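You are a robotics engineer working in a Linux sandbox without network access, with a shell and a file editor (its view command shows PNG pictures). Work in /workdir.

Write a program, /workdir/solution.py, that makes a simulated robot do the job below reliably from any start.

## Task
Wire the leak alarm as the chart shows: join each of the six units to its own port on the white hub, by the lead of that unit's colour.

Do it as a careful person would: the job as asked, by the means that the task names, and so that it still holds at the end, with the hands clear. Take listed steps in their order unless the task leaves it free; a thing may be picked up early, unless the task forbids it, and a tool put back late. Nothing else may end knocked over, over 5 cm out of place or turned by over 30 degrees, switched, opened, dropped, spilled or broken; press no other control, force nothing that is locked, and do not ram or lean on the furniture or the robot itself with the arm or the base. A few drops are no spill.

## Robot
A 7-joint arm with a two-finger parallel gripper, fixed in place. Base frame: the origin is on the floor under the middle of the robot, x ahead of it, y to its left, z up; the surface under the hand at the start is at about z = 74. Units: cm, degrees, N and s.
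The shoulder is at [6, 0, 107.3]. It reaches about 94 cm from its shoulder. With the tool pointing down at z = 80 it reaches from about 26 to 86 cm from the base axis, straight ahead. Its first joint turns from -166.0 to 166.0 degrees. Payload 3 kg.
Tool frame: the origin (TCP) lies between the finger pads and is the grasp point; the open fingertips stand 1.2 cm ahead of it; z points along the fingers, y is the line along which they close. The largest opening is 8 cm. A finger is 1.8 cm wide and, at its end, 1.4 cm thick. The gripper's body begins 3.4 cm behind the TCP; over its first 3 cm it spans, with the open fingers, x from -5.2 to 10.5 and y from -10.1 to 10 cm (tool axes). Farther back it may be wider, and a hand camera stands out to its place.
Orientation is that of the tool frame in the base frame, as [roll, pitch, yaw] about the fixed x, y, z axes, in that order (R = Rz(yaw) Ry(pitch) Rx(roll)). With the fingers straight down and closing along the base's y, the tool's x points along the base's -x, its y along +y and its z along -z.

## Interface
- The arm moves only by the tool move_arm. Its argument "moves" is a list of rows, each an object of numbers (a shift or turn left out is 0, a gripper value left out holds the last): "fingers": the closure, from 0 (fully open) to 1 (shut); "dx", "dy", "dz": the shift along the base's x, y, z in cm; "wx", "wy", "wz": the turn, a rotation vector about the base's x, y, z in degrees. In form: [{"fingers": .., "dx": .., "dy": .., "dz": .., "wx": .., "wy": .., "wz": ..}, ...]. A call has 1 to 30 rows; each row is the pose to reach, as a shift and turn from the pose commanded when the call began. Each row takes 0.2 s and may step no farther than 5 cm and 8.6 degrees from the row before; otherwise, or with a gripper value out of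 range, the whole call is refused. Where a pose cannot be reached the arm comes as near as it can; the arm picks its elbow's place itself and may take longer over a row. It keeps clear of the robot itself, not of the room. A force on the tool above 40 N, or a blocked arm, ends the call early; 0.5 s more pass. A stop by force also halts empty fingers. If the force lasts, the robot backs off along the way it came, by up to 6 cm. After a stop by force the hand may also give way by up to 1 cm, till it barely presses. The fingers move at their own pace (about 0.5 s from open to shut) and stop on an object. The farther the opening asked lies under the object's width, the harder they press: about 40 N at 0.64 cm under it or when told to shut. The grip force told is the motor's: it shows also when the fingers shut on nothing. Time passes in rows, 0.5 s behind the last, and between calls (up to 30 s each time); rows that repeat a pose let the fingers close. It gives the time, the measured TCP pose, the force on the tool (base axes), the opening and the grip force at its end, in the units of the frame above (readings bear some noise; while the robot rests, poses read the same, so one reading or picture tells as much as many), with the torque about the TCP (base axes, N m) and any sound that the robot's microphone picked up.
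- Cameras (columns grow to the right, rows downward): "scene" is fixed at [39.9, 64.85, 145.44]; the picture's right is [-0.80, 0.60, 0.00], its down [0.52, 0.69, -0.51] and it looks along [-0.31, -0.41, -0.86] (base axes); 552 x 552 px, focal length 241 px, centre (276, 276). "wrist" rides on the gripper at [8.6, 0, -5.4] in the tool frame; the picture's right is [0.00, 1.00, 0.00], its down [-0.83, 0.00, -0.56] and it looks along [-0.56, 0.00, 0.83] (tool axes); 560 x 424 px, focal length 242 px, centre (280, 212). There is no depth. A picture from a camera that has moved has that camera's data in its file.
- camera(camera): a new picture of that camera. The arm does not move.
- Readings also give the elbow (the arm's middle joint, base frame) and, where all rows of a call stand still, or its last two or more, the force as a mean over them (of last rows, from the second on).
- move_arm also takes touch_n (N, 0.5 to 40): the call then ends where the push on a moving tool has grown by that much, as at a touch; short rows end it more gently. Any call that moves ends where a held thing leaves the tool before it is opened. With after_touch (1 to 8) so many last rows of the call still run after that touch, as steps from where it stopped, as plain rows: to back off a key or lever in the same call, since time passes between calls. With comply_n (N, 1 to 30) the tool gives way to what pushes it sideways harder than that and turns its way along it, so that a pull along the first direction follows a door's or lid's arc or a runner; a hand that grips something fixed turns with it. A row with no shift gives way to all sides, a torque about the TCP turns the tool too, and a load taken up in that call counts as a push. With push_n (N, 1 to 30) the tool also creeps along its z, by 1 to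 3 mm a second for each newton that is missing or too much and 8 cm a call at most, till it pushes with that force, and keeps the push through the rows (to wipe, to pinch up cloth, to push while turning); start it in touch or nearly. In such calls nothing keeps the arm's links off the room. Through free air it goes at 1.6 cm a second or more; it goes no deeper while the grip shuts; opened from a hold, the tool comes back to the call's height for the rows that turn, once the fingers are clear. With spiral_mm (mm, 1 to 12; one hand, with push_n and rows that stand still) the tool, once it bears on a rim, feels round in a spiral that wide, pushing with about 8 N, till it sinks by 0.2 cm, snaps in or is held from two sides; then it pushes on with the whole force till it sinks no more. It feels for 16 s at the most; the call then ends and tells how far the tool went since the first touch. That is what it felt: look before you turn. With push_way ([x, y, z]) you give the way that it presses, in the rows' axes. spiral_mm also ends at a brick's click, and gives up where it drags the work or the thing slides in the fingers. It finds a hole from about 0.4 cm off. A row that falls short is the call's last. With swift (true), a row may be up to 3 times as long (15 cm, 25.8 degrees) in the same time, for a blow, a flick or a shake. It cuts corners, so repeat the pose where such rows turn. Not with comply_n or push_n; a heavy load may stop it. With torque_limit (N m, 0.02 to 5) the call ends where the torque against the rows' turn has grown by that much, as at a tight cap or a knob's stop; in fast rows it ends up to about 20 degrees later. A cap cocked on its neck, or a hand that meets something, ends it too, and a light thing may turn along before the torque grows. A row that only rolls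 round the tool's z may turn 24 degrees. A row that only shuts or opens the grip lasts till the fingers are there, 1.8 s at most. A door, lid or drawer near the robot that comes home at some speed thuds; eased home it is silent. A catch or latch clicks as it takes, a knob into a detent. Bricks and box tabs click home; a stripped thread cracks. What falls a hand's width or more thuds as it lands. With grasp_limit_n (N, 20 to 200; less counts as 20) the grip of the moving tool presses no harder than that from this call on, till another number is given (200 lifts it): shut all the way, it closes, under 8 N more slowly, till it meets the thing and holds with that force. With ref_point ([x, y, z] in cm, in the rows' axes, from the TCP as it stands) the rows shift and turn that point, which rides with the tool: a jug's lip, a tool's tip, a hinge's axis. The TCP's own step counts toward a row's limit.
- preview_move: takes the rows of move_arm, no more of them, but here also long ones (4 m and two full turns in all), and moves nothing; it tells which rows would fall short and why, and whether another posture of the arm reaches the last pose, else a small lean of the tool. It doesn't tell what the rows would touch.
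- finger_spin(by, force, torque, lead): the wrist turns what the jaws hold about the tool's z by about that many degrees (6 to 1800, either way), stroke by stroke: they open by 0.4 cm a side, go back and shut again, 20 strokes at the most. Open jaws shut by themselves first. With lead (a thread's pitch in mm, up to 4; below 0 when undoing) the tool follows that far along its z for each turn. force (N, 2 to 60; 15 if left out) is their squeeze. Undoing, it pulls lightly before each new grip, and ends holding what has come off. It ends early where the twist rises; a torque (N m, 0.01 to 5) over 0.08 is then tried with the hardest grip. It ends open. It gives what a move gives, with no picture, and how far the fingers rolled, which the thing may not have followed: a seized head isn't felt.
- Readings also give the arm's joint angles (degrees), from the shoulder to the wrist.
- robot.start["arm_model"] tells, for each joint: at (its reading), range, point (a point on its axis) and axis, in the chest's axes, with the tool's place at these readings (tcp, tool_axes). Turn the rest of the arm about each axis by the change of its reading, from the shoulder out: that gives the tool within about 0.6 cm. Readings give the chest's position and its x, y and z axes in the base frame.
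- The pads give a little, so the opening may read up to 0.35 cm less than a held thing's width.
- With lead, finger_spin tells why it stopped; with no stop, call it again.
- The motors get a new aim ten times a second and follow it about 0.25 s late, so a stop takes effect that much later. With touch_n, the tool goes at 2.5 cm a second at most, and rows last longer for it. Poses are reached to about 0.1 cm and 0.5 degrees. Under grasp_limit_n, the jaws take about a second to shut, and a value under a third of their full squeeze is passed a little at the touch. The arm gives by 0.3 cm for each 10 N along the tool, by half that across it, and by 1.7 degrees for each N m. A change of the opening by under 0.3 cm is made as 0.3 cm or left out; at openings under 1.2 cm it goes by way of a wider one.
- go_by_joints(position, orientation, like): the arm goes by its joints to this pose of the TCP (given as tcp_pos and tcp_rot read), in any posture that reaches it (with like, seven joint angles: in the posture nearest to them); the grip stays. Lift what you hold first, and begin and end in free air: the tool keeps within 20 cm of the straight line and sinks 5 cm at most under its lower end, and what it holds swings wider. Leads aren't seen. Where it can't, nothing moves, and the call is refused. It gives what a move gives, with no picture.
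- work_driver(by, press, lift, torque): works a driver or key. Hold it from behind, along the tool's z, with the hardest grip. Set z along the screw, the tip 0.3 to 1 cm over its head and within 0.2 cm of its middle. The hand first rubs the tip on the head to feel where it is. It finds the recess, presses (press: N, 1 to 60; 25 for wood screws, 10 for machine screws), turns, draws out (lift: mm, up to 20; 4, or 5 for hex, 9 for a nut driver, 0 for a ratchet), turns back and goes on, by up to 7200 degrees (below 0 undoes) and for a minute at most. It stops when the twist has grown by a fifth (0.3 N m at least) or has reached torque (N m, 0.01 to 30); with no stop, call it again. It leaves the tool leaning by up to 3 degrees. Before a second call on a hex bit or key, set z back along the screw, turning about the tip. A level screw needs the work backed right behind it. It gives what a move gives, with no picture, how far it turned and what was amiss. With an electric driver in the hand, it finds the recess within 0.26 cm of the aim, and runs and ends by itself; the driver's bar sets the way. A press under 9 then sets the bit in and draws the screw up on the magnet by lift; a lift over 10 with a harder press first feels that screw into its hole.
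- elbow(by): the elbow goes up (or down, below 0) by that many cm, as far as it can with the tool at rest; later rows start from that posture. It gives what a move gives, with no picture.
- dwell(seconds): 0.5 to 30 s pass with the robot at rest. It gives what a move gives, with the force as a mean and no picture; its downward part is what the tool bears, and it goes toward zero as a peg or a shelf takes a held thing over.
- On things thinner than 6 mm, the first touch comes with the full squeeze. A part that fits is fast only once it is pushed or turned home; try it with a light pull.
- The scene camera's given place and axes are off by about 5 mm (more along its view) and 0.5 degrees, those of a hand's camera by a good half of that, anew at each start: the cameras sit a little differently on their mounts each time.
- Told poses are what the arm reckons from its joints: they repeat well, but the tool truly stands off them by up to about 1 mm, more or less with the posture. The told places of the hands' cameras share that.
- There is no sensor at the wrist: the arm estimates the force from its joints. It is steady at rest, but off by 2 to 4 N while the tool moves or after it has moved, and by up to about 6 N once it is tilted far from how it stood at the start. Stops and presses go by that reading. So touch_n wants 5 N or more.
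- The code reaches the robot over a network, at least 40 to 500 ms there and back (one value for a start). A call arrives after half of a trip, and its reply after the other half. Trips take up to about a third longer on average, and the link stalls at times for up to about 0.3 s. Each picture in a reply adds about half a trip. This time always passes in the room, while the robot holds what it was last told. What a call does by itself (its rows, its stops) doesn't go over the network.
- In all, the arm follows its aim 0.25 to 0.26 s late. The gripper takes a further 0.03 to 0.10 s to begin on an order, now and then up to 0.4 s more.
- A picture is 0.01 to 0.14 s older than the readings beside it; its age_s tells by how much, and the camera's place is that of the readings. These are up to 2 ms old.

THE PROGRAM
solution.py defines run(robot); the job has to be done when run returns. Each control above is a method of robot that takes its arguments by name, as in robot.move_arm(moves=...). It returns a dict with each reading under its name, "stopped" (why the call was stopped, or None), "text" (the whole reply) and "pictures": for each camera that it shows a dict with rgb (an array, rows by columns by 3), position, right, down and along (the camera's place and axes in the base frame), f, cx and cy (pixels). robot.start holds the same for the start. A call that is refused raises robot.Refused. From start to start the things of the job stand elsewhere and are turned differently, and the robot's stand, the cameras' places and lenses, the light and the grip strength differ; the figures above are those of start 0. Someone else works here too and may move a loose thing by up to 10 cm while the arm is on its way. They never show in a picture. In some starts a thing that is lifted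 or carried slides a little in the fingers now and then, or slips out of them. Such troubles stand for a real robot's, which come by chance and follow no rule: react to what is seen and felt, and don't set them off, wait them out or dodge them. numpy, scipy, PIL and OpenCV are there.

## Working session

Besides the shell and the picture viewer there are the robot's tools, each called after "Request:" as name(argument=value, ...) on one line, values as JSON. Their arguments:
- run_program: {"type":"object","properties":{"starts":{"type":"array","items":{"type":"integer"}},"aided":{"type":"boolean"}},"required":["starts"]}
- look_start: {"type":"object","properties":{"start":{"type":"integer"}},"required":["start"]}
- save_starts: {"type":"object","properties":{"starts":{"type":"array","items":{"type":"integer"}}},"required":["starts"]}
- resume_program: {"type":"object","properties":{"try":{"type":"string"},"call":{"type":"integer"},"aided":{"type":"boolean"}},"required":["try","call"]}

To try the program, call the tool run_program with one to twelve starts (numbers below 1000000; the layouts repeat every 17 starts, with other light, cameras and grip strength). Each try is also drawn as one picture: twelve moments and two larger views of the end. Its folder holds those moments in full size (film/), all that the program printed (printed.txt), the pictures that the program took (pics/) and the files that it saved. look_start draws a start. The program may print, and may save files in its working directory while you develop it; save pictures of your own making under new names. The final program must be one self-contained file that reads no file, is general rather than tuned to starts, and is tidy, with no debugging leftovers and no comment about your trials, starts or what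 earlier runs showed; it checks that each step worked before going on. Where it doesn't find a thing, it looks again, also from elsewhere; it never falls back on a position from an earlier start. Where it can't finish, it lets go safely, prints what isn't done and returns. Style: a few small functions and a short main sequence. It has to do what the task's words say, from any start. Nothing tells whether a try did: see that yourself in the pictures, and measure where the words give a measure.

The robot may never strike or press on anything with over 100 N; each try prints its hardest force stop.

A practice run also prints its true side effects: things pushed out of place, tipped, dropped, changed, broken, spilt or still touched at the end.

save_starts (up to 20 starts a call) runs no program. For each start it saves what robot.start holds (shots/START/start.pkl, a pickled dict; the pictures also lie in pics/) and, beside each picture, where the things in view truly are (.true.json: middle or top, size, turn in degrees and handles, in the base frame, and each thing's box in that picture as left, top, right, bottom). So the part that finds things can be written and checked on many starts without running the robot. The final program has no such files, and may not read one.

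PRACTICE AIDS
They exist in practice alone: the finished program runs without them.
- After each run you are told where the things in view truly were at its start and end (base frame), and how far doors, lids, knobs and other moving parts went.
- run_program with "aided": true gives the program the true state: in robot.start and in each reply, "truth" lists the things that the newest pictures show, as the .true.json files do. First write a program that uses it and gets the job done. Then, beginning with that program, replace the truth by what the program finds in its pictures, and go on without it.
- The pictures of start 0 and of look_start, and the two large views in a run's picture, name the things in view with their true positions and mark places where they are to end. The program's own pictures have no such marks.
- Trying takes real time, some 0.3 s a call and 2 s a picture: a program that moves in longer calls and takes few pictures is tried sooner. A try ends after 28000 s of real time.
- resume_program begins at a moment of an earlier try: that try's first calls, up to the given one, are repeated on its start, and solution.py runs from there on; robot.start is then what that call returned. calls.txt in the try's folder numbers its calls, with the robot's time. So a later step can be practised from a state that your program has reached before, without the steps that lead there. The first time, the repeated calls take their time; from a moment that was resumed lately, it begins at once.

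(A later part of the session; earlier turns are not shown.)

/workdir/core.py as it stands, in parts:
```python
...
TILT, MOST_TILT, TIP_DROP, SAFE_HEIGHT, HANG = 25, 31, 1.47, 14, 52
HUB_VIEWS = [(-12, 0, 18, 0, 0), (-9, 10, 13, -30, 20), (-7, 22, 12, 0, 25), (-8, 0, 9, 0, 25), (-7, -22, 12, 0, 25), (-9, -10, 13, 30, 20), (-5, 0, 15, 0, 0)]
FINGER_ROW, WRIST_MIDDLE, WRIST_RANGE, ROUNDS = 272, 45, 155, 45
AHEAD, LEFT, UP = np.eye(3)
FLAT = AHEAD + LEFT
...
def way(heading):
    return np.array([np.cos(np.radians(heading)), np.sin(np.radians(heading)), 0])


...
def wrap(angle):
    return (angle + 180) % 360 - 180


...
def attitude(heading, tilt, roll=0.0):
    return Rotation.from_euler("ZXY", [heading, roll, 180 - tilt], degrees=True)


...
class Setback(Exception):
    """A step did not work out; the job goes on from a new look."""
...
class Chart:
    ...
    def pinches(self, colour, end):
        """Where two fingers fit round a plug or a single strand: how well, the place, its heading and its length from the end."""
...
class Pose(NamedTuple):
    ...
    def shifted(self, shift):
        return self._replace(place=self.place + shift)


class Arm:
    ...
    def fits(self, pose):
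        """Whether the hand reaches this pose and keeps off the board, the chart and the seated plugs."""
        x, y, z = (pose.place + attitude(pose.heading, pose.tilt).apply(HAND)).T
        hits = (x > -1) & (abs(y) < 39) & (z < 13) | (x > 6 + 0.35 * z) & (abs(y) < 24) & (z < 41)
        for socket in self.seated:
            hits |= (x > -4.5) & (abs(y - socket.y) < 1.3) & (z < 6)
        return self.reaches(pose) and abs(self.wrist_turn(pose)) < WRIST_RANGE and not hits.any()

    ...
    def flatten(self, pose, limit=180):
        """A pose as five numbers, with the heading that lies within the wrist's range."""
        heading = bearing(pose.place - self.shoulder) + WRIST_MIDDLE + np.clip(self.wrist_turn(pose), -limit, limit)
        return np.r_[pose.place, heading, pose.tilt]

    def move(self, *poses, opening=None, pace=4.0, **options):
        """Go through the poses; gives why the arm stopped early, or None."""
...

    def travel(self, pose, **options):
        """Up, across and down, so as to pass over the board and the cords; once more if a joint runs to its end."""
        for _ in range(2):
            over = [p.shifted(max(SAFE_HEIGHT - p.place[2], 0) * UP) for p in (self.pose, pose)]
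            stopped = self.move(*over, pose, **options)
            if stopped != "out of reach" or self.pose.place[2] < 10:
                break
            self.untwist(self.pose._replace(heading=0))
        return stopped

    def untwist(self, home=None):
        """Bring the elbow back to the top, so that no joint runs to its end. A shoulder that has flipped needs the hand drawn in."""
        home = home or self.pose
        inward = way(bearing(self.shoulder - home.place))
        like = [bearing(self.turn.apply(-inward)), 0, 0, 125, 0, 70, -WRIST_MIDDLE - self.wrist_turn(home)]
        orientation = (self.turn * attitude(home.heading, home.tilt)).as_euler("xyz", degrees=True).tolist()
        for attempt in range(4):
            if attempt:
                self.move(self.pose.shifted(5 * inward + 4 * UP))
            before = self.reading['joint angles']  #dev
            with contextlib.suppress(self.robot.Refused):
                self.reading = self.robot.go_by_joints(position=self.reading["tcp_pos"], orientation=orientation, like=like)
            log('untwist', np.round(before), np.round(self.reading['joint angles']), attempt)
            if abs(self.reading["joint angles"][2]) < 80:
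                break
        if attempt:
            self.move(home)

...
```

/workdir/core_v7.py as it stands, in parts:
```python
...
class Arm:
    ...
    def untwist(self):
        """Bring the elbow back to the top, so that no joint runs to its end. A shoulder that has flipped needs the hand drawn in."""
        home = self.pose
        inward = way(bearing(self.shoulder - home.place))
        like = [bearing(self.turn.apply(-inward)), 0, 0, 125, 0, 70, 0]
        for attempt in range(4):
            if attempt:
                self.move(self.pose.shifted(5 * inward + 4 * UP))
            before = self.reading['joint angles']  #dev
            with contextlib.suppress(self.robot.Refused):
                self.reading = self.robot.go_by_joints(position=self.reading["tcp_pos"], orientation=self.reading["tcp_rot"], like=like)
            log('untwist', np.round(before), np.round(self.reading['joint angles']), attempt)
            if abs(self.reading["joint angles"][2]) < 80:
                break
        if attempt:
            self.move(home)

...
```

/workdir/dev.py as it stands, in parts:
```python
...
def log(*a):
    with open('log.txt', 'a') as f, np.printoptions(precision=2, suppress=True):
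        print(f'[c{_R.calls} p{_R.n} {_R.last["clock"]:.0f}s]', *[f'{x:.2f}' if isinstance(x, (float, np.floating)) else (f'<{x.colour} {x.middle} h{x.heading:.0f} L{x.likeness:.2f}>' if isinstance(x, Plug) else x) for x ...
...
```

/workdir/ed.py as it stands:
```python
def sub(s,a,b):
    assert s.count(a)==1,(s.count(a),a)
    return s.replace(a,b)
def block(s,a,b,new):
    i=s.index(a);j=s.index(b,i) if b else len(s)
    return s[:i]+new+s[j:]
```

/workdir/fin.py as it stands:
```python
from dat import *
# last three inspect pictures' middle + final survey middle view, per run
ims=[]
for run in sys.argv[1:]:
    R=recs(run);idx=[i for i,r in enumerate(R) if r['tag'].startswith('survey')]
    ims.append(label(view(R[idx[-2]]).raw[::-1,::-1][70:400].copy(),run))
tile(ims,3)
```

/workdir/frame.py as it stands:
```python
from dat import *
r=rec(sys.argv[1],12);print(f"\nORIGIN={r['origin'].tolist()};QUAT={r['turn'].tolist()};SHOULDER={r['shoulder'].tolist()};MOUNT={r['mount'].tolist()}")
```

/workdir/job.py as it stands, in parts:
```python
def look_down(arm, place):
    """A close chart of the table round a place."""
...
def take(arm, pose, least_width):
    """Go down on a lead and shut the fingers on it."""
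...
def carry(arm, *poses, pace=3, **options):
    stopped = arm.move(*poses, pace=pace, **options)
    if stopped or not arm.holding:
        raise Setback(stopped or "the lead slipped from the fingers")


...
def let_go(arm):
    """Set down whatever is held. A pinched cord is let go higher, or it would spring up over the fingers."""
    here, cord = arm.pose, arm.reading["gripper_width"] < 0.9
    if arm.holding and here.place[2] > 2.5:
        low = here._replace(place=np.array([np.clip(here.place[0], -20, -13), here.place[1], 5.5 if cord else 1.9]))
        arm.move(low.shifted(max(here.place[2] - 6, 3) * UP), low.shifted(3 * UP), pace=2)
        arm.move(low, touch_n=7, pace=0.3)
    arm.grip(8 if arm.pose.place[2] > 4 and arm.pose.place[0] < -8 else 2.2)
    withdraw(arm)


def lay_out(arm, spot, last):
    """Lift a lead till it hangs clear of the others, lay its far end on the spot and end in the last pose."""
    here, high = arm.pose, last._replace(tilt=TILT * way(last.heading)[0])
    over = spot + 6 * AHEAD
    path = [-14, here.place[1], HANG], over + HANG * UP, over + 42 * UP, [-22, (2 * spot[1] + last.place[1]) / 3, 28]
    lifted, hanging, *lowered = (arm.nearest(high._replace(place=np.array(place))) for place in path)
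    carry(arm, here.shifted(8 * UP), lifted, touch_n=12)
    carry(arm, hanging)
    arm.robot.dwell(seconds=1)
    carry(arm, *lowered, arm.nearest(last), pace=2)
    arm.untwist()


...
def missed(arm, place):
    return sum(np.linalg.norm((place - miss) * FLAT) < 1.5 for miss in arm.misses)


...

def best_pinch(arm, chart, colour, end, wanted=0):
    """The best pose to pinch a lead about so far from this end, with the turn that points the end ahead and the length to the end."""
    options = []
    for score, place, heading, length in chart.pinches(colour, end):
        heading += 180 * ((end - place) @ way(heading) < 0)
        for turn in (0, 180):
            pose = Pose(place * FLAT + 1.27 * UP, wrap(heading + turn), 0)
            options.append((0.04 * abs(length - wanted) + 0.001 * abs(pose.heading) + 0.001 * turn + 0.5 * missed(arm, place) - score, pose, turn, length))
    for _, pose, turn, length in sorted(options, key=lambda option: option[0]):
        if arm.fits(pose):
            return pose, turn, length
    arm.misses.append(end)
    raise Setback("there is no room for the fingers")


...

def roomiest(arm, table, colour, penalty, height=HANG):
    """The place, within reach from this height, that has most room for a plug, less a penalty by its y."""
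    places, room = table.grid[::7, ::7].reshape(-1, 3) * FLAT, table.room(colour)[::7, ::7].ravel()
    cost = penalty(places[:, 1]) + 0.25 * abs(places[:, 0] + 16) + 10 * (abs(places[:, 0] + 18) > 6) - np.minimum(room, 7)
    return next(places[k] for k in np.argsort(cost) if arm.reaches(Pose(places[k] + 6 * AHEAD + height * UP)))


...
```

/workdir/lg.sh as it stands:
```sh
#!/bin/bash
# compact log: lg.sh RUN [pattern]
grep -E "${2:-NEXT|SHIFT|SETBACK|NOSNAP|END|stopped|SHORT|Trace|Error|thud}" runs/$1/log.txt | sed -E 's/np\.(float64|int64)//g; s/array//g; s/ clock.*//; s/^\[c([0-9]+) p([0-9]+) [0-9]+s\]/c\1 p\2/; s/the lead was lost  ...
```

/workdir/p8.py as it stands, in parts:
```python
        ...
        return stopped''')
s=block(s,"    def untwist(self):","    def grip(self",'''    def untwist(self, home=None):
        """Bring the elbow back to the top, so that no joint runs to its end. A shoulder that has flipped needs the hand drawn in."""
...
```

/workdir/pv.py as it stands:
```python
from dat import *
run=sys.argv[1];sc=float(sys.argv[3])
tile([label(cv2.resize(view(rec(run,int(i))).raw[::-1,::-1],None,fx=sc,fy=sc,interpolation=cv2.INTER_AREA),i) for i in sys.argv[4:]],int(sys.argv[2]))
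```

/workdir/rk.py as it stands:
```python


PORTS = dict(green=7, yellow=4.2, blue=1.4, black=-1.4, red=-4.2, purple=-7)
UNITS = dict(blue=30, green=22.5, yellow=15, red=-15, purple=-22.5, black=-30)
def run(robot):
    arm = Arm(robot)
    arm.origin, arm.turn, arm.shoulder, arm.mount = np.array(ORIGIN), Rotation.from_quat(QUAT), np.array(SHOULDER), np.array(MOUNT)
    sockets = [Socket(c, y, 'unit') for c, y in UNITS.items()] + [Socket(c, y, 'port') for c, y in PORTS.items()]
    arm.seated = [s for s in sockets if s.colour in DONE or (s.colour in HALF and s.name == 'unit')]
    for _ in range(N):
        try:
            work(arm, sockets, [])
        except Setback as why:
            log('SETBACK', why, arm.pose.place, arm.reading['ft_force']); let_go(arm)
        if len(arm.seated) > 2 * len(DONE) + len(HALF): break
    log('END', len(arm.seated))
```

```bash
cd /workdir && cat > p9.py <<'EOF'
from ed import *
s=open('core.py').read()
s=block(s,"    def travel(self","    def untwist(self",'''    def insist(self, *poses, **options):
        """Go through the poses; if a joint runs to its end in free air, go on from a fresh posture."""
        stopped = self.move(*poses, **options)
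        if stopped == "out of reach" and self.pose.place[2] > 10:
            self.untwist()
            stopped = self.move(*poses[-2:], **options)
        return stopped

    def travel(self, pose, **options):
        """Up, across and down, so as to pass over the board and the cords."""
        over = [p.shifted(max(SAFE_HEIGHT - p.place[2], 0) * UP) for p in (self.pose, pose)]
        return self.insist(*over, pose, **options)

''')
s=sub(s,"def untwist(self, home=None):","def untwist(self):")
s=sub(s,"home = home or self.pose","home = self.pose")
s=sub(s,'''        orientation = (self.turn * attitude(home.heading, home.tilt)).as_euler("xyz", degrees=True).tolist()
''','')
s=sub(s,"orientation=orientation,",'orientation=self.reading["tcp_rot"],')
s=sub(s,'''HUB_VIEWS = [(-12, 0, 18, 0, 0), (-9, 10, 13, -30, 20), (-7, 22, 12, 0, 25), (-8, 0, 9, 0, 25), (-7, -22, 12, 0, 25), (-9, -10, 13, 30, 20), (-5, 0, 15, 0, 0)]''',
'''HUB_VIEWS = [(-12, 0, 18, 0, 0), (-9, 10, 13, -30, 20), (-7, 22, 12, 0, 25), (-8, 0, 9, 0, 25),
             (-7, -22, 12, 0, 25), (-9, -10, 13, 30, 20), (-5, 0, 15, 0, 0)]''')
open('core.py','w').write(s)

s=open('job.py').read()
s=sub(s,"    stopped = arm.move(*poses, pace=pace, **options)","    stopped = arm.insist(*poses, pace=pace, **options)")
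s=sub(s,"        arm.move(low.shifted(max(here","        arm.insist(low.shifted(max(here")
s=sub(s,'''    carry(arm, hanging)
''','''    carry(arm, hanging)
    arm.untwist()
''')
s=block(s,"def best_pinch(","def roomiest(",'''def best_pinch(arm, chart, colour, end, wanted=0, facing=None):
    """The best pinch on a lead about so far from this end, of those that the hand can take."""
    options = []
    for score, place, heading, length in chart.pinches(colour, end):
        heading += 180 * (way(heading) @ (end - place if facing is None else way(facing)) < 0)
        for flip in (0, 180):
            pose = Pose(place * FLAT + 1.27 * UP, wrap(heading + flip), 0)
            swing = abs(flip - arm.flatten(pose)[3])
            # A turn the long way round would wind the cord up, and it would spring back.
            pinch = Pinch(pose, heading, length, flip if swing < 205 else np.clip(pose.heading, -85, 175))
            cost = 0.04 * abs(length - wanted) + 0.001 * (swing + flip) + 0.4 * (swing >= 205) + 0.5 * missed(arm, place)
            options.append((cost - score, pinch))
    for _, pinch in sorted(options, key=lambda option: option[0]):
        if arm.fits(pinch.pose):
            return pinch
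    arm.misses.append(end)
    raise Setback("there is no room for the fingers")


def shift_lead(arm, table, colour, end, goal, spot):
    """Pinch a lead near an end that can't be taken as it lies, and lay that end toward the goal."""
    rough, facing, length, _ = best_pinch(arm, table, colour, end, 6 * (arm.shifted.count(colour) % 3))
    pose, _, _, heading = best_pinch(arm, look_down(arm, rough.place), colour, rough.place * FLAT, facing=facing)
    log('SHIFT', colour, end, pose.place, pose.heading, heading, length, goal, spot)
    arm.travel(pose.shifted(4 * UP), opening=1.9)
    arm.shifted.append(colour)
    take(arm, pose, 0.15)
    anchors = [socket.place * FLAT for socket in arm.seated if socket.colour == colour]
    for anchor in anchors:
        slack = max(np.linalg.norm(pose.place - anchor), 36 - length)
        goal = anchor + (goal - anchor) * min(slack / np.linalg.norm(goal - anchor), 1)
        carry(arm, pose.shifted(9 * UP), Pose(goal + 10 * UP, heading, 0), Pose(goal - min(length, 6) * AHEAD + 8 * UP, heading, 0), touch_n=10)
    if not anchors:
        lay_out(arm, spot, Pose(goal - min(length, 6) * AHEAD + 12 * UP, heading, 0))
    let_go(arm)


''')
s=sub(s,'''def best_pinch(''','''class Pinch(NamedTuple):
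    """A grip on a lead, the way and the length from there to its end, and the hand's heading once that end points ahead."""
    pose: Pose
    facing: float
    length: float
    last_heading: float


def best_pinch(''')
open('job.py','w').write(s)
EOF
python p9.py && (cat core.py job.py; python frame.py 026_start64; echo "DONE=('red','purple');HALF=('black',);N=4"; cat rk.py dev.py) > solution.py && python -c "import solution"; sed -n '300,310p' runs/026_start64/calls.txt; grep -E "^\[c(29[0-9]|30[0-9]) " runs/026_start64/log.txt | cut -c1-150; grep -h " take " runs/026_*/log.txt | awk '{print $5}' | sort -n | uniq -c | tr '\n' ';'
```

```text
300 902.2 s move_arm
301 904.0 s move_arm
302 914.2 s move_arm
303 917.8 s go_by_joints
304 920.4 s move_arm
305 920.9 s camera
306 924.1 s move_arm
307 924.5 s camera
308 927.8 s move_arm
309 928.2 s camera
310 934.7 s move_arm
[c291 p64 886s] untwist [ 143.  -21. -124.  142.  -55.    6.   22.] [ 54.  10. -18. 142.  59.   8. -66.] 1
[c294 p65 889s] pre unit 1.00 [ -2.2  -30.06   5.79] <black [-0.08 -0.01 -0.03] h0 L0.00>
[c295 p65 893s] touch [-0.56  0.04  0.04]
[c296 p65 895s] push 15 [ -2.52 -30.04   5.83] [-15.2   1.2   4.6] 1.12 False
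[c297 p65 897s]   . push_home heard: snap
[c297 p65 897s] push 30 [ -2.04 -30.01   5.72] [-29.49   2.33   5.1 ] 1.12 True
[c303 p65 918s] untwist [ 60.  -5. -32. 143.  16.  17. -32.] [-19.  -5.  48. 142.  32.  20. -43.] 0
[c309 p68 928s] NEXT black port <black [-15.25 -20.7    0.6 ] h110 L1.05> [-12.   -1.4] [-16.15 -23.25]
      1 -0.09;      1 -0.08;      3 -0.07;      5 -0.06;      9 -0.05;     11 -0.04;     11 -0.03;     10 -0.02;     11 -0.01;     19 -0.00;      1 0.00;      1 take;     20 0.01;     17 0.02;     14 0.03;     11 0.04;      7 0.05;      5 0.06;      3 0.07;      1 0.08;      1 0.10;      1 0.12;      1 0.14;
```

Request:
resume_program(try="026_start64", call=303, aided=true)

```text
start 64: the program ran to its end; ended at 981 s after 26 calls; force stops 0; side effects: none; picture: runs/027_start64/film.png
truly, at the start (base frame, cm): blue lead middle [29.7, 52.2, 75.3]; blue plug middle [31.6, 65.6, 74.6], turned 164.0 degrees; blue plug middle [36.2, 62.2, 74.6], turned -7.0 degrees; green lead middle [2.3, 54.1, 74.1]; green plug middle [10.4, 64.6, 74.6], turned -47.0 degrees; green plug middle [13.4, 61.3, 74.6], turned -46.0 degrees; yellow lead middle [37.5, 21.7, 74.2]; yellow plug middle [48.7, 28.7, 74.6], turned -67.0 degrees; yellow plug middle [50.4, 24.6, 74.6], turned -67.0 degrees; red lead middle [28.1, 52.1, 74.8]; red plug middle [40.5, 56.0, 74.6], turned 110.0 degrees; red plug middle [40.1, 48.4, 74.6], turned 76.0 degrees; purple lead middle [10.5, 47.1, 74.1]; purple plug middle [18.6, 57.3, 74.6], turned -47.0 degrees; purple plug middle [21.5, 54.1, 74.6], turned -47.0 degrees; black lead middle [49.4, 25.2, 74.4]
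truly, at the end (base frame, cm): blue lead middle [31.4, 45.3, 74.3]; blue plug middle [33.1, 58.7, 74.6], turned -15.0 degrees; blue plug middle [36.2, 57.2, 74.6], turned -10.0 degrees; red lead middle [42.6, 41.2, 75.9]; red plug middle [53.1, 46.0, 78.8], turned -46.0 degrees; red plug middle [45.2, 53.2, 78.7], turned 135.0 degrees; purple lead middle [45.4, 38.9, 76.2]; purple plug middle [47.4, 51.6, 78.8], turned -45.0 degrees; purple plug middle [58.4, 40.7, 78.8], turned -45.0 degrees; black lead middle [24.0, 57.6, 76.5]; black plug middle [43.4, 55.6, 78.8], turned -45.0 degrees; black plug middle [5.3, 67.8, 74.6], turned -114.0 degrees
```

```bash
cd /workdir && cut -c1-200 runs/027_start64/log.txt; ls runs/027_start64 | head -20; python pv.py 027_start64 3 0.7 0 1 2
```

```text
[c6 p3 927s] NEXT black port <black [-18.25  38.25   0.6 ] h-30 L1.10> [-12.   -1.4] [-16.15 -22.2 ]
[c8 p3 934s] untwist [ 66.  66.  43.  52. -32.  79.  54.] [86. 59.  2. 53.  5. 75. 41.] 0
[c9 p4 934s] top <black [-18.3   38.25   0.6 ] h-29 L1.15> 0.00 True
[c11 p5 938s] hover 0.96 0 <black [-18.32  38.27   0.54] h-29 L0.00>
[c14 p5 945s] take 0.02 1.12 22.40
[c17 p6 954s] pre port 1.00 [-2.26 -1.4   5.81] <black [-0.08 -0.07 -0.04] h0 L0.00>
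[c18 p6 957s] touch [-0.55 -0.02 -0.02]
[c19 p6 959s] push 15 [-2.68 -1.4   5.81] [-14.07  -2.48   3.2 ] 1.12 False
[c20 p6 961s]   . push_home heard: snap
[c20 p6 961s] push 30 [-2.09 -1.38  5.74] [-27.65  -4.32   6.2 ] 1.12 True
[c26 p6 981s] untwist [ 64.  -5.  -6. 144. -21.  17.  32.] [107.  -7. -50. 144. -34.  20.  41.] 0
[c26 p6 981s] END 6
calls.txt
film
film.png
log.txt
p000.pkl
p001.pkl
p002.pkl
p003.pkl
p004.pkl
p005.pkl
pics
printed.txt
solution.py
```

View /workdir/v/a.png

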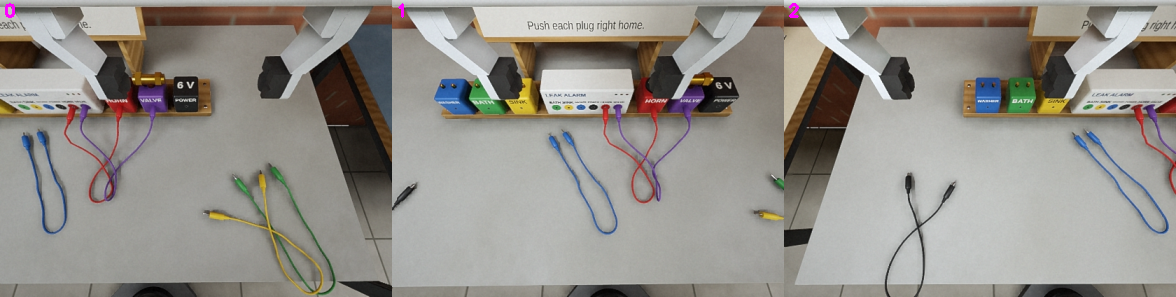

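```bash
cd /workdir && cat core.py job.py dev.py > solution.py && python -c "import solution" && cp core.py core_v9.py && cp job.py job_v9.py
```

```text
(no output)
```

Request:
run_program(starts=[64,60,98,77,68,69,70,71,72,73], aided=true)

```text
start 64: the program ran to its end; ended at 1397 s after 488 calls; force stops 0; side effects: none; picture: runs/028_start64/film.png
truly, at the start (base frame, cm): blue lead middle [29.7, 52.2, 75.3]; blue plug middle [31.6, 65.6, 74.6], turned 164.0 degrees; blue plug middle [36.2, 62.2, 74.6], turned -7.0 degrees; green lead middle [2.3, 54.1, 74.1]; green plug middle [10.4, 64.6, 74.6], turned -47.0 degrees; green plug middle [13.4, 61.3, 74.6], turned -46.0 degrees; yellow lead middle [37.5, 21.7, 74.2]; yellow plug middle [48.7, 28.7, 74.6], turned -67.0 degrees; yellow plug middle [50.4, 24.6, 74.6], turned -67.0 degrees; red lead middle [28.1, 52.1, 74.8]; red plug middle [40.5, 56.0, 74.6], turned 110.0 degrees; red plug middle [40.1, 48.4, 74.6], turned 76.0 degrees; purple lead middle [10.5, 47.1, 74.1]; purple plug middle [18.6, 57.3, 74.6], turned -47.0 degrees; purple plug middle [21.5, 54.1, 74.6], turned -47.0 degrees; black lead middle [49.4, 25.2, 74.4]
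truly, at the end (base frame, cm): blue lead middle [24.0, 60.8, 75.9]; blue plug middle [21.4, 77.9, 78.8], turned -45.0 degrees; blue plug middle [41.6, 57.7, 78.8], turned -43.0 degrees; green lead middle [24.1, 58.6, 76.6]; green plug middle [37.7, 61.7, 78.8], turned 135.0 degrees; green plug middle [26.7, 72.6, 78.8], turned -45.0 degrees; yellow lead middle [26.2, 55.8, 75.9]; yellow plug middle [32.0, 67.3, 78.8], turned -45.0 degrees; yellow plug middle [39.7, 59.7, 78.8], turned -44.0 degrees; red lead middle [40.0, 42.2, 76.9]; red plug middle [45.4, 53.6, 78.8], turned -45.0 degrees; red plug middle [53.1, 46.0, 78.8], turned -46.0 degrees; purple lead middle [44.9, 37.3, 75.7]; purple plug middle [47.5, 51.5, 78.8], turned -42.0 degrees; purple plug middle [58.4, 40.7, 78.8], turned -45.0 degrees; black lead middle [46.1, 39.6, 77.0]

start 60: the program ran to its end; ended at 1506 s after 603 calls; force stops 0; side effects: none; picture: runs/028_start60/film.png
truly, at the start (base frame, cm): blue lead middle [21.3, 47.5, 74.2]; blue plug middle [30.8, 57.0, 74.6], turned -54.0 degrees; blue plug middle [33.0, 53.2, 74.6], turned -54.0 degrees; green lead middle [-0.4, 58.0, 74.2]; green plug middle [7.4, 68.7, 74.6], turned -46.0 degrees; green plug middle [10.5, 65.6, 74.6], turned -46.0 degrees; yellow lead middle [36.0, 17.8, 74.2]; yellow plug middle [44.9, 27.5, 74.6], turned -52.0 degrees; yellow plug middle [47.6, 24.1, 74.6], turned -52.0 degrees; red lead middle [19.5, 39.7, 74.3]; red plug middle [30.4, 45.0, 74.6], turned -76.0 degrees; red plug middle [33.2, 41.9, 74.6], turned -76.0 degrees; purple lead middle [11.2, 57.8, 74.2]; purple plug middle [17.0, 69.5, 74.6], turned -36.0 degrees; purple plug middle [20.6, 66.9, 74.6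], turned -36.0 degrees; black lead middle [35.0, 35.3, 74.2]
truly, at the end (base frame, cm): blue lead middle [19.7, 60.4, 76.3]; blue plug middle [34.5, 57.7, 78.8], turned -46.0 degrees; blue plug middle [14.3, 77.9, 78.8], turned -45.0 degrees; green lead middle [17.5, 60.2, 75.7]; green plug middle [30.5, 61.7, 78.8], turned -46.0 degrees; green plug middle [19.6, 72.6, 78.8], turned -45.0 degrees; yellow lead middle [20.3, 56.1, 75.7]; yellow plug middle [32.5, 59.7, 78.8], turned -47.0 degrees; yellow plug middle [24.9, 67.3, 78.8], turned -45.0 degrees; red lead middle [34.8, 41.4, 75.5]; red plug middle [45.9, 45.9, 78.8], turned -45.0 degrees; red plug middle [38.3, 53.6, 78.8], turned -45.0 degrees; purple lead middle [38.5, 38.8, 75.8]; purple plug middle [51.3, 40.7, 78.8], turned -45.0 degrees; purple plug middle [40.3, 51.6, 78.8], turned -47.0 degrees; black lead middle [40.8, 40.4, 77.0]

start 98: the program ran to its end; ended at 1450 s after 540 calls; force stops 0; side effects: none; picture: runs/028_start98/film.png
truly, at the start (base frame, cm): blue lead middle [29.7, 52.2, 75.3]; blue plug middle [31.6, 65.7, 74.6], turned 164.0 degrees; blue plug middle [36.2, 62.3, 74.6], turned -7.0 degrees; green lead middle [2.3, 54.1, 74.1]; green plug middle [10.4, 64.6, 74.6], turned -47.0 degrees; green plug middle [13.4, 61.3, 74.6], turned -46.0 degrees; yellow lead middle [37.5, 21.7, 74.2]; yellow plug middle [48.7, 28.7, 74.6], turned -67.0 degrees; yellow plug middle [50.4, 24.6, 74.6], turned -67.0 degrees; red lead middle [28.1, 52.1, 74.8]; red plug middle [40.5, 56.0, 74.6], turned 110.0 degrees; red plug middle [40.1, 48.4, 74.6], turned 76.0 degrees; purple lead middle [10.5, 47.1, 74.1]; purple plug middle [18.5, 57.3, 74.6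], turned -47.0 degrees; purple plug middle [21.5, 54.1, 74.6], turned -47.0 degrees; black lead middle [49.4, 25.2, 74.4]
truly, at the end (base frame, cm): blue lead middle [24.1, 60.6, 76.1]; blue plug middle [21.4, 78.0, 78.8], turned -45.0 degrees; blue plug middle [41.6, 57.7, 78.8], turned -43.0 degrees; green lead middle [23.0, 59.1, 75.9]; green plug middle [26.6, 72.6, 78.8], turned -45.0 degrees; green plug middle [37.6, 61.7, 78.8], turned -45.0 degrees; yellow lead middle [28.3, 54.2, 76.6]; yellow plug middle [39.6, 59.7, 78.8], turned 136.0 degrees; yellow plug middle [32.0, 67.4, 78.8], turned -45.0 degrees; red lead middle [42.2, 41.4, 76.5]; red plug middle [53.0, 46.0, 78.8], turned -45.0 degrees; red plug middle [45.4, 53.6, 78.8], turned 135.0 degrees; purple lead middle [44.9, 37.4, 75.6]; purple plug middle [47.4, 51.5, 78.7], turned -42.0 degrees; purple plug middle [58.3, 40.7, 78.8], turned -45.0 degrees; black lead middle [46.4, 38.5, 76.0]

start 77: the program ran to its end; ended at 1259 s after 479 calls; force stops 0; side effects: none; picture: runs/028_start77/film.png
truly, at the start (base frame, cm): blue lead middle [21.3, 47.5, 74.2]; blue plug middle [30.8, 57.0, 74.6], turned -54.0 degrees; blue plug middle [33.0, 53.2, 74.6], turned -54.0 degrees; green lead middle [-0.4, 58.0, 74.2]; green plug middle [7.4, 68.7, 74.6], turned -46.0 degrees; green plug middle [10.5, 65.6, 74.6], turned -46.0 degrees; yellow lead middle [36.0, 17.8, 74.2]; yellow plug middle [44.9, 27.5, 74.6], turned -52.0 degrees; yellow plug middle [47.6, 24.1, 74.6], turned -52.0 degrees; red lead middle [19.5, 39.7, 74.3]; red plug middle [30.4, 45.0, 74.6], turned -76.0 degrees; red plug middle [33.2, 41.9, 74.6], turned -76.0 degrees; purple lead middle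 [11.2, 57.8, 74.2]; purple plug middle [17.0, 69.5, 74.6], turned -36.0 degrees; purple plug middle [20.6, 66.9, 74.6], turned -36.0 degrees; black lead middle [35.0, 35.3, 74.2]
truly, at the end (base frame, cm): blue lead middle [17.0, 60.7, 75.9]; blue plug middle [14.3, 78.0, 78.8], turned -45.0 degrees; blue plug middle [34.5, 57.8, 78.8], turned -47.0 degrees; green lead middle [17.6, 58.3, 76.9]; green plug middle [30.6, 61.7, 78.8], turned 135.0 degrees; green plug middle [19.6, 72.7, 78.8], turned -45.0 degrees; yellow lead middle [18.9, 56.0, 75.9]; yellow plug middle [24.9, 67.4, 78.8], turned -45.0 degrees; yellow plug middle [32.6, 59.7, 78.8], turned -44.0 degrees; red lead middle [33.8, 40.9, 75.6]; red plug middle [38.4, 53.5, 78.8], turned -42.0 degrees; red plug middle [46.0, 45.9, 78.8], turned -45.0 degrees; purple lead middle [37.2, 38.4, 76.3]; purple plug middle [51.3, 40.7, 78.8], turned -45.0 degrees; purple plug middle [40.3, 51.6, 78.8], turned 135.0 degrees; black lead middle [40.7, 40.0, 77.0]

start 68: the program ran to its end; ended at 1654 s after 639 calls; force stops 0; side effects: none; picture: runs/028_start68/film.png
truly, at the start (base frame, cm): blue lead middle [33.4, 37.2, 74.5]; blue plug middle [38.7, 49.3, 74.6], turned -37.0 degrees; blue plug middle [42.4, 47.0, 74.6], turned -39.0 degrees; green lead middle [17.6, 42.3, 74.2]; green plug middle [26.4, 52.2, 74.6], turned -47.0 degrees; green plug middle [29.0, 48.9, 74.6], turned -45.0 degrees; yellow lead middle [60.7, 6.9, 74.2]; yellow plug middle [62.9, 20.0, 74.6], turned -19.0 degrees; yellow plug middle [67.1, 18.5, 74.6], turned -19.0 degrees; red lead middle [37.6, 36.5, 74.3]; red plug middle [48.3, 44.1, 74.6], turned -60.0 degrees; red plug middle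 [49.8, 40.1, 74.6], turned -61.0 degrees; purple lead middle [23.9, 50.3, 74.2]; purple plug middle [30.8, 60.8, 74.6], turned -49.0 degrees; purple plug middle [34.6, 58.3, 74.6], turned -42.0 degrees; black lead middle [44.9, 23.6, 74.2]
truly, at the end (base frame, cm): blue lead middle [34.4, 50.9, 76.1]; blue plug middle [52.2, 47.1, 78.8], turned 136.0 degrees; blue plug middle [32.0, 67.3, 78.8], turned 135.0 degrees; green lead middle [34.8, 47.9, 76.7]; green plug middle [48.3, 51.1, 78.8], turned 134.0 degrees; green plug middle [37.3, 62.0, 78.8], turned -45.0 degrees; yellow lead middle [36.7, 45.2, 75.9]; yellow plug middle [42.6, 56.7, 78.8], turned -45.0 degrees; yellow plug middle [50.2, 49.0, 78.8], turned -44.0 degrees; red lead middle [52.0, 29.8, 75.8]; red plug middle [56.1, 42.9, 78.8], turned -42.0 degrees; red plug middle [63.7, 35.3, 78.8], turned -45.0 degrees; purple lead middle [55.3, 26.8, 75.8]; purple plug middle [58.0, 41.0, 78.8], turned -44.0 degrees; purple plug middle [69.0, 30.1, 78.8], turned -45.0 degrees; black lead middle [59.3, 30.0, 77.4]

start 69: the program ran to its end; ended at 1366 s after 541 calls; force stops 0; side effects: none; picture: runs/028_start69/film.png
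truly, at the start (base frame, cm): blue lead middle [34.0, 42.8, 74.2]; blue plug middle [41.7, 53.7, 74.6], turned -45.0 degrees; blue plug middle [44.8, 50.6, 74.6], turned -45.0 degrees; green lead middle [12.1, 55.0, 74.4]; green plug middle [12.6, 68.3, 74.6], turned -16.0 degrees; green plug middle [16.8, 67.3, 74.6], turned -11.0 degrees; yellow lead middle [56.6, 12.6, 74.2]; yellow plug middle [57.3, 25.9, 74.6], turned -13.0 degrees; yellow plug middle [61.6, 24.9, 74.6], turned -13.0 degrees; red lead middle [39.8, 28.7, 74.2]; red plug middle [45.2, 40.6, 74.6], turned -34.0 degrees; red plug middle [48.9, 38.1, 74.6], turned -34.0 degrees; purple lead middle [13.1, 53.5, 74.4]; purple plug middle [23.6, 60.5, 74.6], turned -72.0 degrees; purple plug middle [26.2, 56.5, 74.6], turned -69.0 degrees; black lead middle [48.7, 24.3, 74.2]
truly, at the end (base frame, cm): blue lead middle [33.4, 59.8, 77.7]; blue plug middle [24.9, 74.4, 78.8], turned -44.0 degrees; blue plug middle [45.1, 54.2, 78.8], turned 135.0 degrees; green lead middle [27.5, 54.8, 76.9]; green plug middle [30.2, 69.1, 78.8], turned 135.0 degrees; green plug middle [41.2, 58.1, 78.8], turned -44.0 degrees; yellow lead middle [30.6, 52.9, 75.7]; yellow plug middle [43.2, 56.2, 78.8], turned -44.0 degrees; yellow plug middle [35.4, 63.7, 78.8], turned -45.0 degrees; red lead middle [44.5, 37.3, 75.6]; red plug middle [49.0, 50.0, 78.8], turned -42.0 degrees; red plug middle [56.6, 42.4, 78.8], turned -45.0 degrees; purple lead middle [48.9, 35.5, 76.1]; purple plug middle [50.9, 48.1, 78.8], turned -46.0 degrees; purple plug middle [61.9, 37.1, 78.8], turned -45.0 degrees; black lead middle [51.6, 36.3, 76.5]

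start 70: the program ran to its end; ended at 1459 s after 541 calls; force stops 0; side effects: none; picture: runs/028_start70/film.png
truly, at the start (base frame, cm): blue lead middle [23.2, 38.5, 74.4]; blue plug middle [33.8, 46.4, 74.7], turned -63.0 degrees; blue plug middle [36.0, 42.4, 74.6], turned -61.0 degrees; green lead middle [10.4, 55.3, 74.2]; green plug middle [20.0, 64.4, 74.6], turned -56.0 degrees; green plug middle [22.5, 60.8, 74.6], turned -56.0 degrees; yellow lead middle [56.8, 7.1, 74.2]; yellow plug middle [56.2, 20.4, 74.6], turned -7.0 degrees; yellow plug middle [60.5, 19.8, 74.6], turned -7.0 degrees; red lead middle [40.5, 26.3, 74.2]; red plug middle [47.3, 36.1, 74.6], turned -26.0 degrees; red plug middle [51.2, 34.2, 74.6], turned -26.0 degrees; purple lead middle [26.8, 39.3, 74.3]; purple plug middle [26.7, 52.3, 74.6], turned -11.0 degrees; purple plug middle [31.1, 51.7, 74.6], turned -9.0 degrees; black lead middle [38.2, 18.6, 74.2]
truly, at the end (base frame, cm): blue lead middle [29.2, 51.5, 76.9]; blue plug middle [24.9, 67.3, 78.8], turned -45.0 degrees; blue plug middle [45.1, 47.1, 78.7], turned -44.0 degrees; green lead middle [26.5, 48.9, 75.8]; green plug middle [30.2, 62.0, 78.8], turned -45.0 degrees; green plug middle [41.2, 51.1, 78.8], turned -45.0 degrees; yellow lead middle [29.8, 45.4, 75.6]; yellow plug middle [35.5, 56.7, 78.8], turned -45.0 degrees; yellow plug middle [43.1, 49.1, 78.8], turned -46.0 degrees; red lead middle [42.9, 32.1, 75.9]; red plug middle [48.8, 43.1, 78.8], turned -48.0 degrees; red plug middle [56.6, 35.4, 78.8], turned -45.0 degrees; purple lead middle [47.4, 29.0, 76.4]; purple plug middle [61.9, 30.1, 78.8], turned 135.0 degrees; purple plug middle [50.9, 41.0, 78.8], turned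 -45.0 degrees; black lead middle [50.3, 28.3, 75.8]

start 71: the program ran to its end; ended at 1374 s after 543 calls; force stops 0; side effects: none; picture: runs/028_start71/film.png
truly, at the start (base frame, cm): blue lead middle [34.8, 40.1, 74.6]; blue plug middle [47.4, 43.5, 74.6], turned -85.0 degrees; blue plug middle [47.8, 39.2, 74.6], turned -85.0 degrees; green lead middle [23.8, 43.4, 74.2]; green plug middle [26.3, 56.4, 74.6], turned -21.0 degrees; green plug middle [30.4, 54.8, 74.6], turned -21.0 degrees; yellow lead middle [68.3, 6.5, 74.2]; yellow plug middle [76.1, 17.2, 74.6], turned -45.0 degrees; yellow plug middle [79.2, 14.1, 74.6], turned -45.0 degrees; red lead middle [47.0, 26.2, 74.2]; red plug middle [55.8, 35.9, 74.6], turned -52.0 degrees; red plug middle [58.5, 32.4, 74.6], turned -52.0 degrees; purple lead middle [31.5, 31.2, 74.2]; purple plug middle [32.6, 44.2, 74.6], turned -14.0 degrees; purple plug middle [36.9, 43.1, 74.6], turned -14.0 degrees; black lead middle [56.5, 14.1, 74.2]
truly, at the end (base frame, cm): blue lead middle [38.2, 46.5, 75.8]; blue plug middle [35.5, 63.8, 78.8], turned -45.0 degrees; blue plug middle [55.7, 43.6, 78.8], turned -47.0 degrees; green lead middle [38.1, 45.9, 76.0]; green plug middle [51.8, 47.5, 78.8], turned -45.0 degrees; green plug middle [40.8, 58.5, 78.8], turned -45.0 degrees; yellow lead middle [40.9, 40.9, 75.9]; yellow plug middle [46.1, 53.2, 78.8], turned -45.0 degrees; yellow plug middle [53.8, 45.5, 78.8], turned -44.0 degrees; red lead middle [55.1, 26.6, 75.8]; red plug middle [59.6, 39.4, 78.8], turned -42.0 degrees; red plug middle [67.2, 31.8, 78.8], turned -45.0 degrees; purple lead middle [58.3, 24.2, 76.0]; purple plug middle [72.5, 26.5, 78.8], turned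 -46.0 degrees; purple plug middle [61.5, 37.4, 78.8], turned 135.0 degrees; black lead middle [60.6, 24.1, 76.6]

start 72: the program ran to its end; ended at 1156 s after 452 calls; force stops 0; side effects: none; picture: runs/028_start72/film.png
truly, at the start (base frame, cm): blue lead middle [24.4, 44.6, 74.6]; blue plug middle [34.8, 52.7, 74.6], turned -64.0 degrees; blue plug middle [36.7, 48.7, 74.6], turned -64.0 degrees; green lead middle [7.3, 49.8, 74.1]; green plug middle [15.0, 60.5, 74.6], turned -45.0 degrees; green plug middle [18.1, 57.4, 74.6], turned -45.0 degrees; yellow lead middle [48.2, 9.5, 74.1]; yellow plug middle [57.8, 18.6, 74.6], turned -56.0 degrees; yellow plug middle [60.2, 15.0, 74.6], turned -56.0 degrees; red lead middle [39.0, 35.4, 74.2]; red plug middle [51.1, 40.3, 74.6], turned -77.0 degrees; red plug middle [52.0, 36.0, 74.6], turned -77.0 degrees; purple lead middle [19.3, 37.4, 74.1]; purple plug middle [25.7, 48.8, 74.6], turned -39.0 degrees; purple plug middle [29.1, 46.0, 74.6], turned -39.0 degrees; black lead middle [51.2, 21.6, 74.2]
truly, at the end (base frame, cm): blue lead middle [33.0, 54.9, 77.2]; blue plug middle [28.5, 70.9, 78.8], turned -45.0 degrees; blue plug middle [48.7, 50.6, 78.8], turned -44.0 degrees; green lead middle [30.6, 51.6, 75.8]; green plug middle [33.8, 65.6, 78.8], turned -45.0 degrees; green plug middle [44.7, 54.6, 78.8], turned -45.0 degrees; yellow lead middle [34.9, 47.8, 76.7]; yellow plug middle [46.7, 52.7, 78.8], turned 134.0 degrees; yellow plug middle [39.1, 60.3, 78.8], turned -45.0 degrees; red lead middle [48.2, 33.6, 75.7]; red plug middle [52.4, 46.6, 78.8], turned -48.0 degrees; red plug middle [60.1, 38.9, 78.8], turned -45.0 degrees; purple lead middle [51.9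, 30.2, 76.0]; purple plug middle [54.5, 44.5, 78.7], turned -45.0 degrees; purple plug middle [65.4, 33.6, 78.8], turned -45.0 degrees; black lead middle [53.6, 31.1, 76.1]

start 73: the program ran to its end; ended at 1137 s after 457 calls; force stops 0; side effects: none; picture: runs/028_start73/film.png
truly, at the start (base frame, cm): blue lead middle [40.9, 27.8, 74.2]; blue plug middle [50.7, 36.6, 74.6], turned -57.0 degrees; blue plug middle [53.1, 32.9, 74.6], turned -57.0 degrees; green lead middle [28.4, 35.1, 74.2]; green plug middle [28.0, 48.3, 74.6], turned -9.0 degrees; green plug middle [32.4, 47.8, 74.6], turned -8.0 degrees; yellow lead middle [64.1, -8.1, 74.2]; yellow plug middle [64.9, 5.2, 74.6], turned -13.0 degrees; yellow plug middle [69.2, 4.2, 74.6], turned -13.0 degrees; red lead middle [48.4, 14.3, 74.2]; red plug middle [53.3, 26.4, 74.6], turned -32.0 degrees; red plug middle [57.0, 24.1, 74.6], turned -32.0 degrees; purple lead middle [28.1, 26.3, 74.3]; purple plug middle [32.0, 38.1, 74.6], turned -27.0 degrees; purple plug middle [36.2, 37.2, 74.6], turned -29.0 degrees; black lead middle [59.1, 10.4, 74.2]
truly, at the end (base frame, cm): blue lead middle [38.1, 39.2, 77.5]; blue plug middle [35.5, 56.7, 78.8], turned -45.0 degrees; blue plug middle [55.8, 36.5, 78.8], turned -45.0 degrees; green lead middle [38.7, 37.2, 76.4]; green plug middle [51.8, 40.5, 78.8], turned 135.0 degrees; green plug middle [40.8, 51.4, 78.8], turned -45.0 degrees; yellow lead middle [41.7, 34.7, 75.6]; yellow plug middle [53.7, 38.5, 78.8], turned -47.0 degrees; yellow plug middle [46.1, 46.1, 78.8], turned -45.0 degrees; red lead middle [55.3, 19.6, 75.6]; red plug middle [59.5, 32.5, 78.8], turned -49.0 degrees; red plug middle [67.2,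 24.8, 78.8], turned -45.0 degrees; purple lead middle [58.9, 16.0, 76.1]; purple plug middle [61.5, 30.4, 78.8], turned -45.0 degrees; purple plug middle [72.5, 19.5, 78.8], turned -45.0 degrees; black lead middle [62.1, 18.5, 76.6]
```

```bash
cd /workdir; for s in 64 60 98 77 68 69 70 71 72 73; do echo == $s $(grep -c SHIFT runs/028_start$s/log.txt) shifts; ./lg.sh 028_start$s 'SHED|SETBACK|NOSNAP|END|stopped|SHORT|thud|REPRESS|REFUSED' 150; done; python - <<'EOF'
import re,glob,numpy as np
rows=[]
for f in sorted(glob.glob('runs/028_*/log.txt')):
    for l in open(f):
        m=re.search(r'untwist \[(.*?)\] \[(.*?)\](?: (\d))?',l)
        if m:
            a=np.array(m[1].replace('.',' ').split(),float);b=np.array(m[2].replace('.',' ').split(),float)
            rows.append((f,a,b,int(m[3] or 0)))
print(len(rows))
A=np.array([r[1] for r in rows]);B=np.array([r[2] for r in rows]);k=np.array([r[3] for r in rows])
print('attempts',np.bincount(k))
print('flipped before',(abs(A[:,2])>90).sum(),'|q3|>150',(abs(A[:,2])>150).sum(),'|q2|>85',(abs(A[:,1])>85).sum(),'|q1|>150',(abs(A[:,0])>150).sum(),'|q5|>150',(abs(A[:,4])>150).sum())
print('flipped after',(abs(B[:,2])>80).sum())
EOF
grep -h " gap " runs/028_*/log.txt | awk '{print $7}' | sort -n | uniq -c | tr '\n' ';'; python fin.py 028_start64 028_start60 028_start98 028_start77 028_start68 028_start69 028_start70 028_start71 028_start72
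```

```text
== 64 1 shifts
c487 p108 END 12 15
== 60 4 shifts
c74 p19 SHORT [-24.3 39.3 19.5 0.1 25. ] [ 2.6 3.9 -3.8 -0.1 0. ] [-61.0, -42.3, 163.1, 88.9, -17.0, 39.4, 74.5]
c75 p19 SHORT [-24.4 39.1 19.6 0.0 25. ] [ 2.5 4.0 -3.8 0. 0. ] [-60.8, -41.8, 162.9, 89.5, -17.0, 39.3, 74.6]
c592 p127 END 12 19
== 98 2 shifts
c539 p116 END 12 17
== 77 0 shifts
c478 p106 END 12 15
== 68 8 shifts
c229 p52 SETBACK the fingers did not close on the lead [-10.6 13.2 1.7 ] [0.4, 0.9, 0.3]
c426 p94 SETBACK the fingers did not close on the lead [-10.5 13.2 1.6] [0.7, 1.0, 0.5]
c638 p141 END 12 22
== 69 3 shifts
c515 p109 REPRESS
c531 p113 END 12 16
== 70 1 shifts
c284 p60 . insist heard: thud
c287 p62 SHED [-16.1 4.0 0. ]
c538 p116 END 12 17
== 71 1 shifts
c354 p76 NOSNAP <[-2.6 15.4 4.9] h3 L24.0>
c542 p118 END 12 17
== 72 0 shifts
c451 p101 END 12 14
== 73 0 shifts
c454 p103 END 12 14
619
attempts [600   8   7   4]
flipped before 32 |q3|>150 8 |q2|>85 0 |q1|>150 4 |q5|>150 0
flipped after 23
      2 -0.45;      5 -0.35;      2 -0.30;      1 -0.25;      8 -0.05;     61 -0.00;     33 0.05;      5 0.10;      2 0.15;      1 0.95;
```

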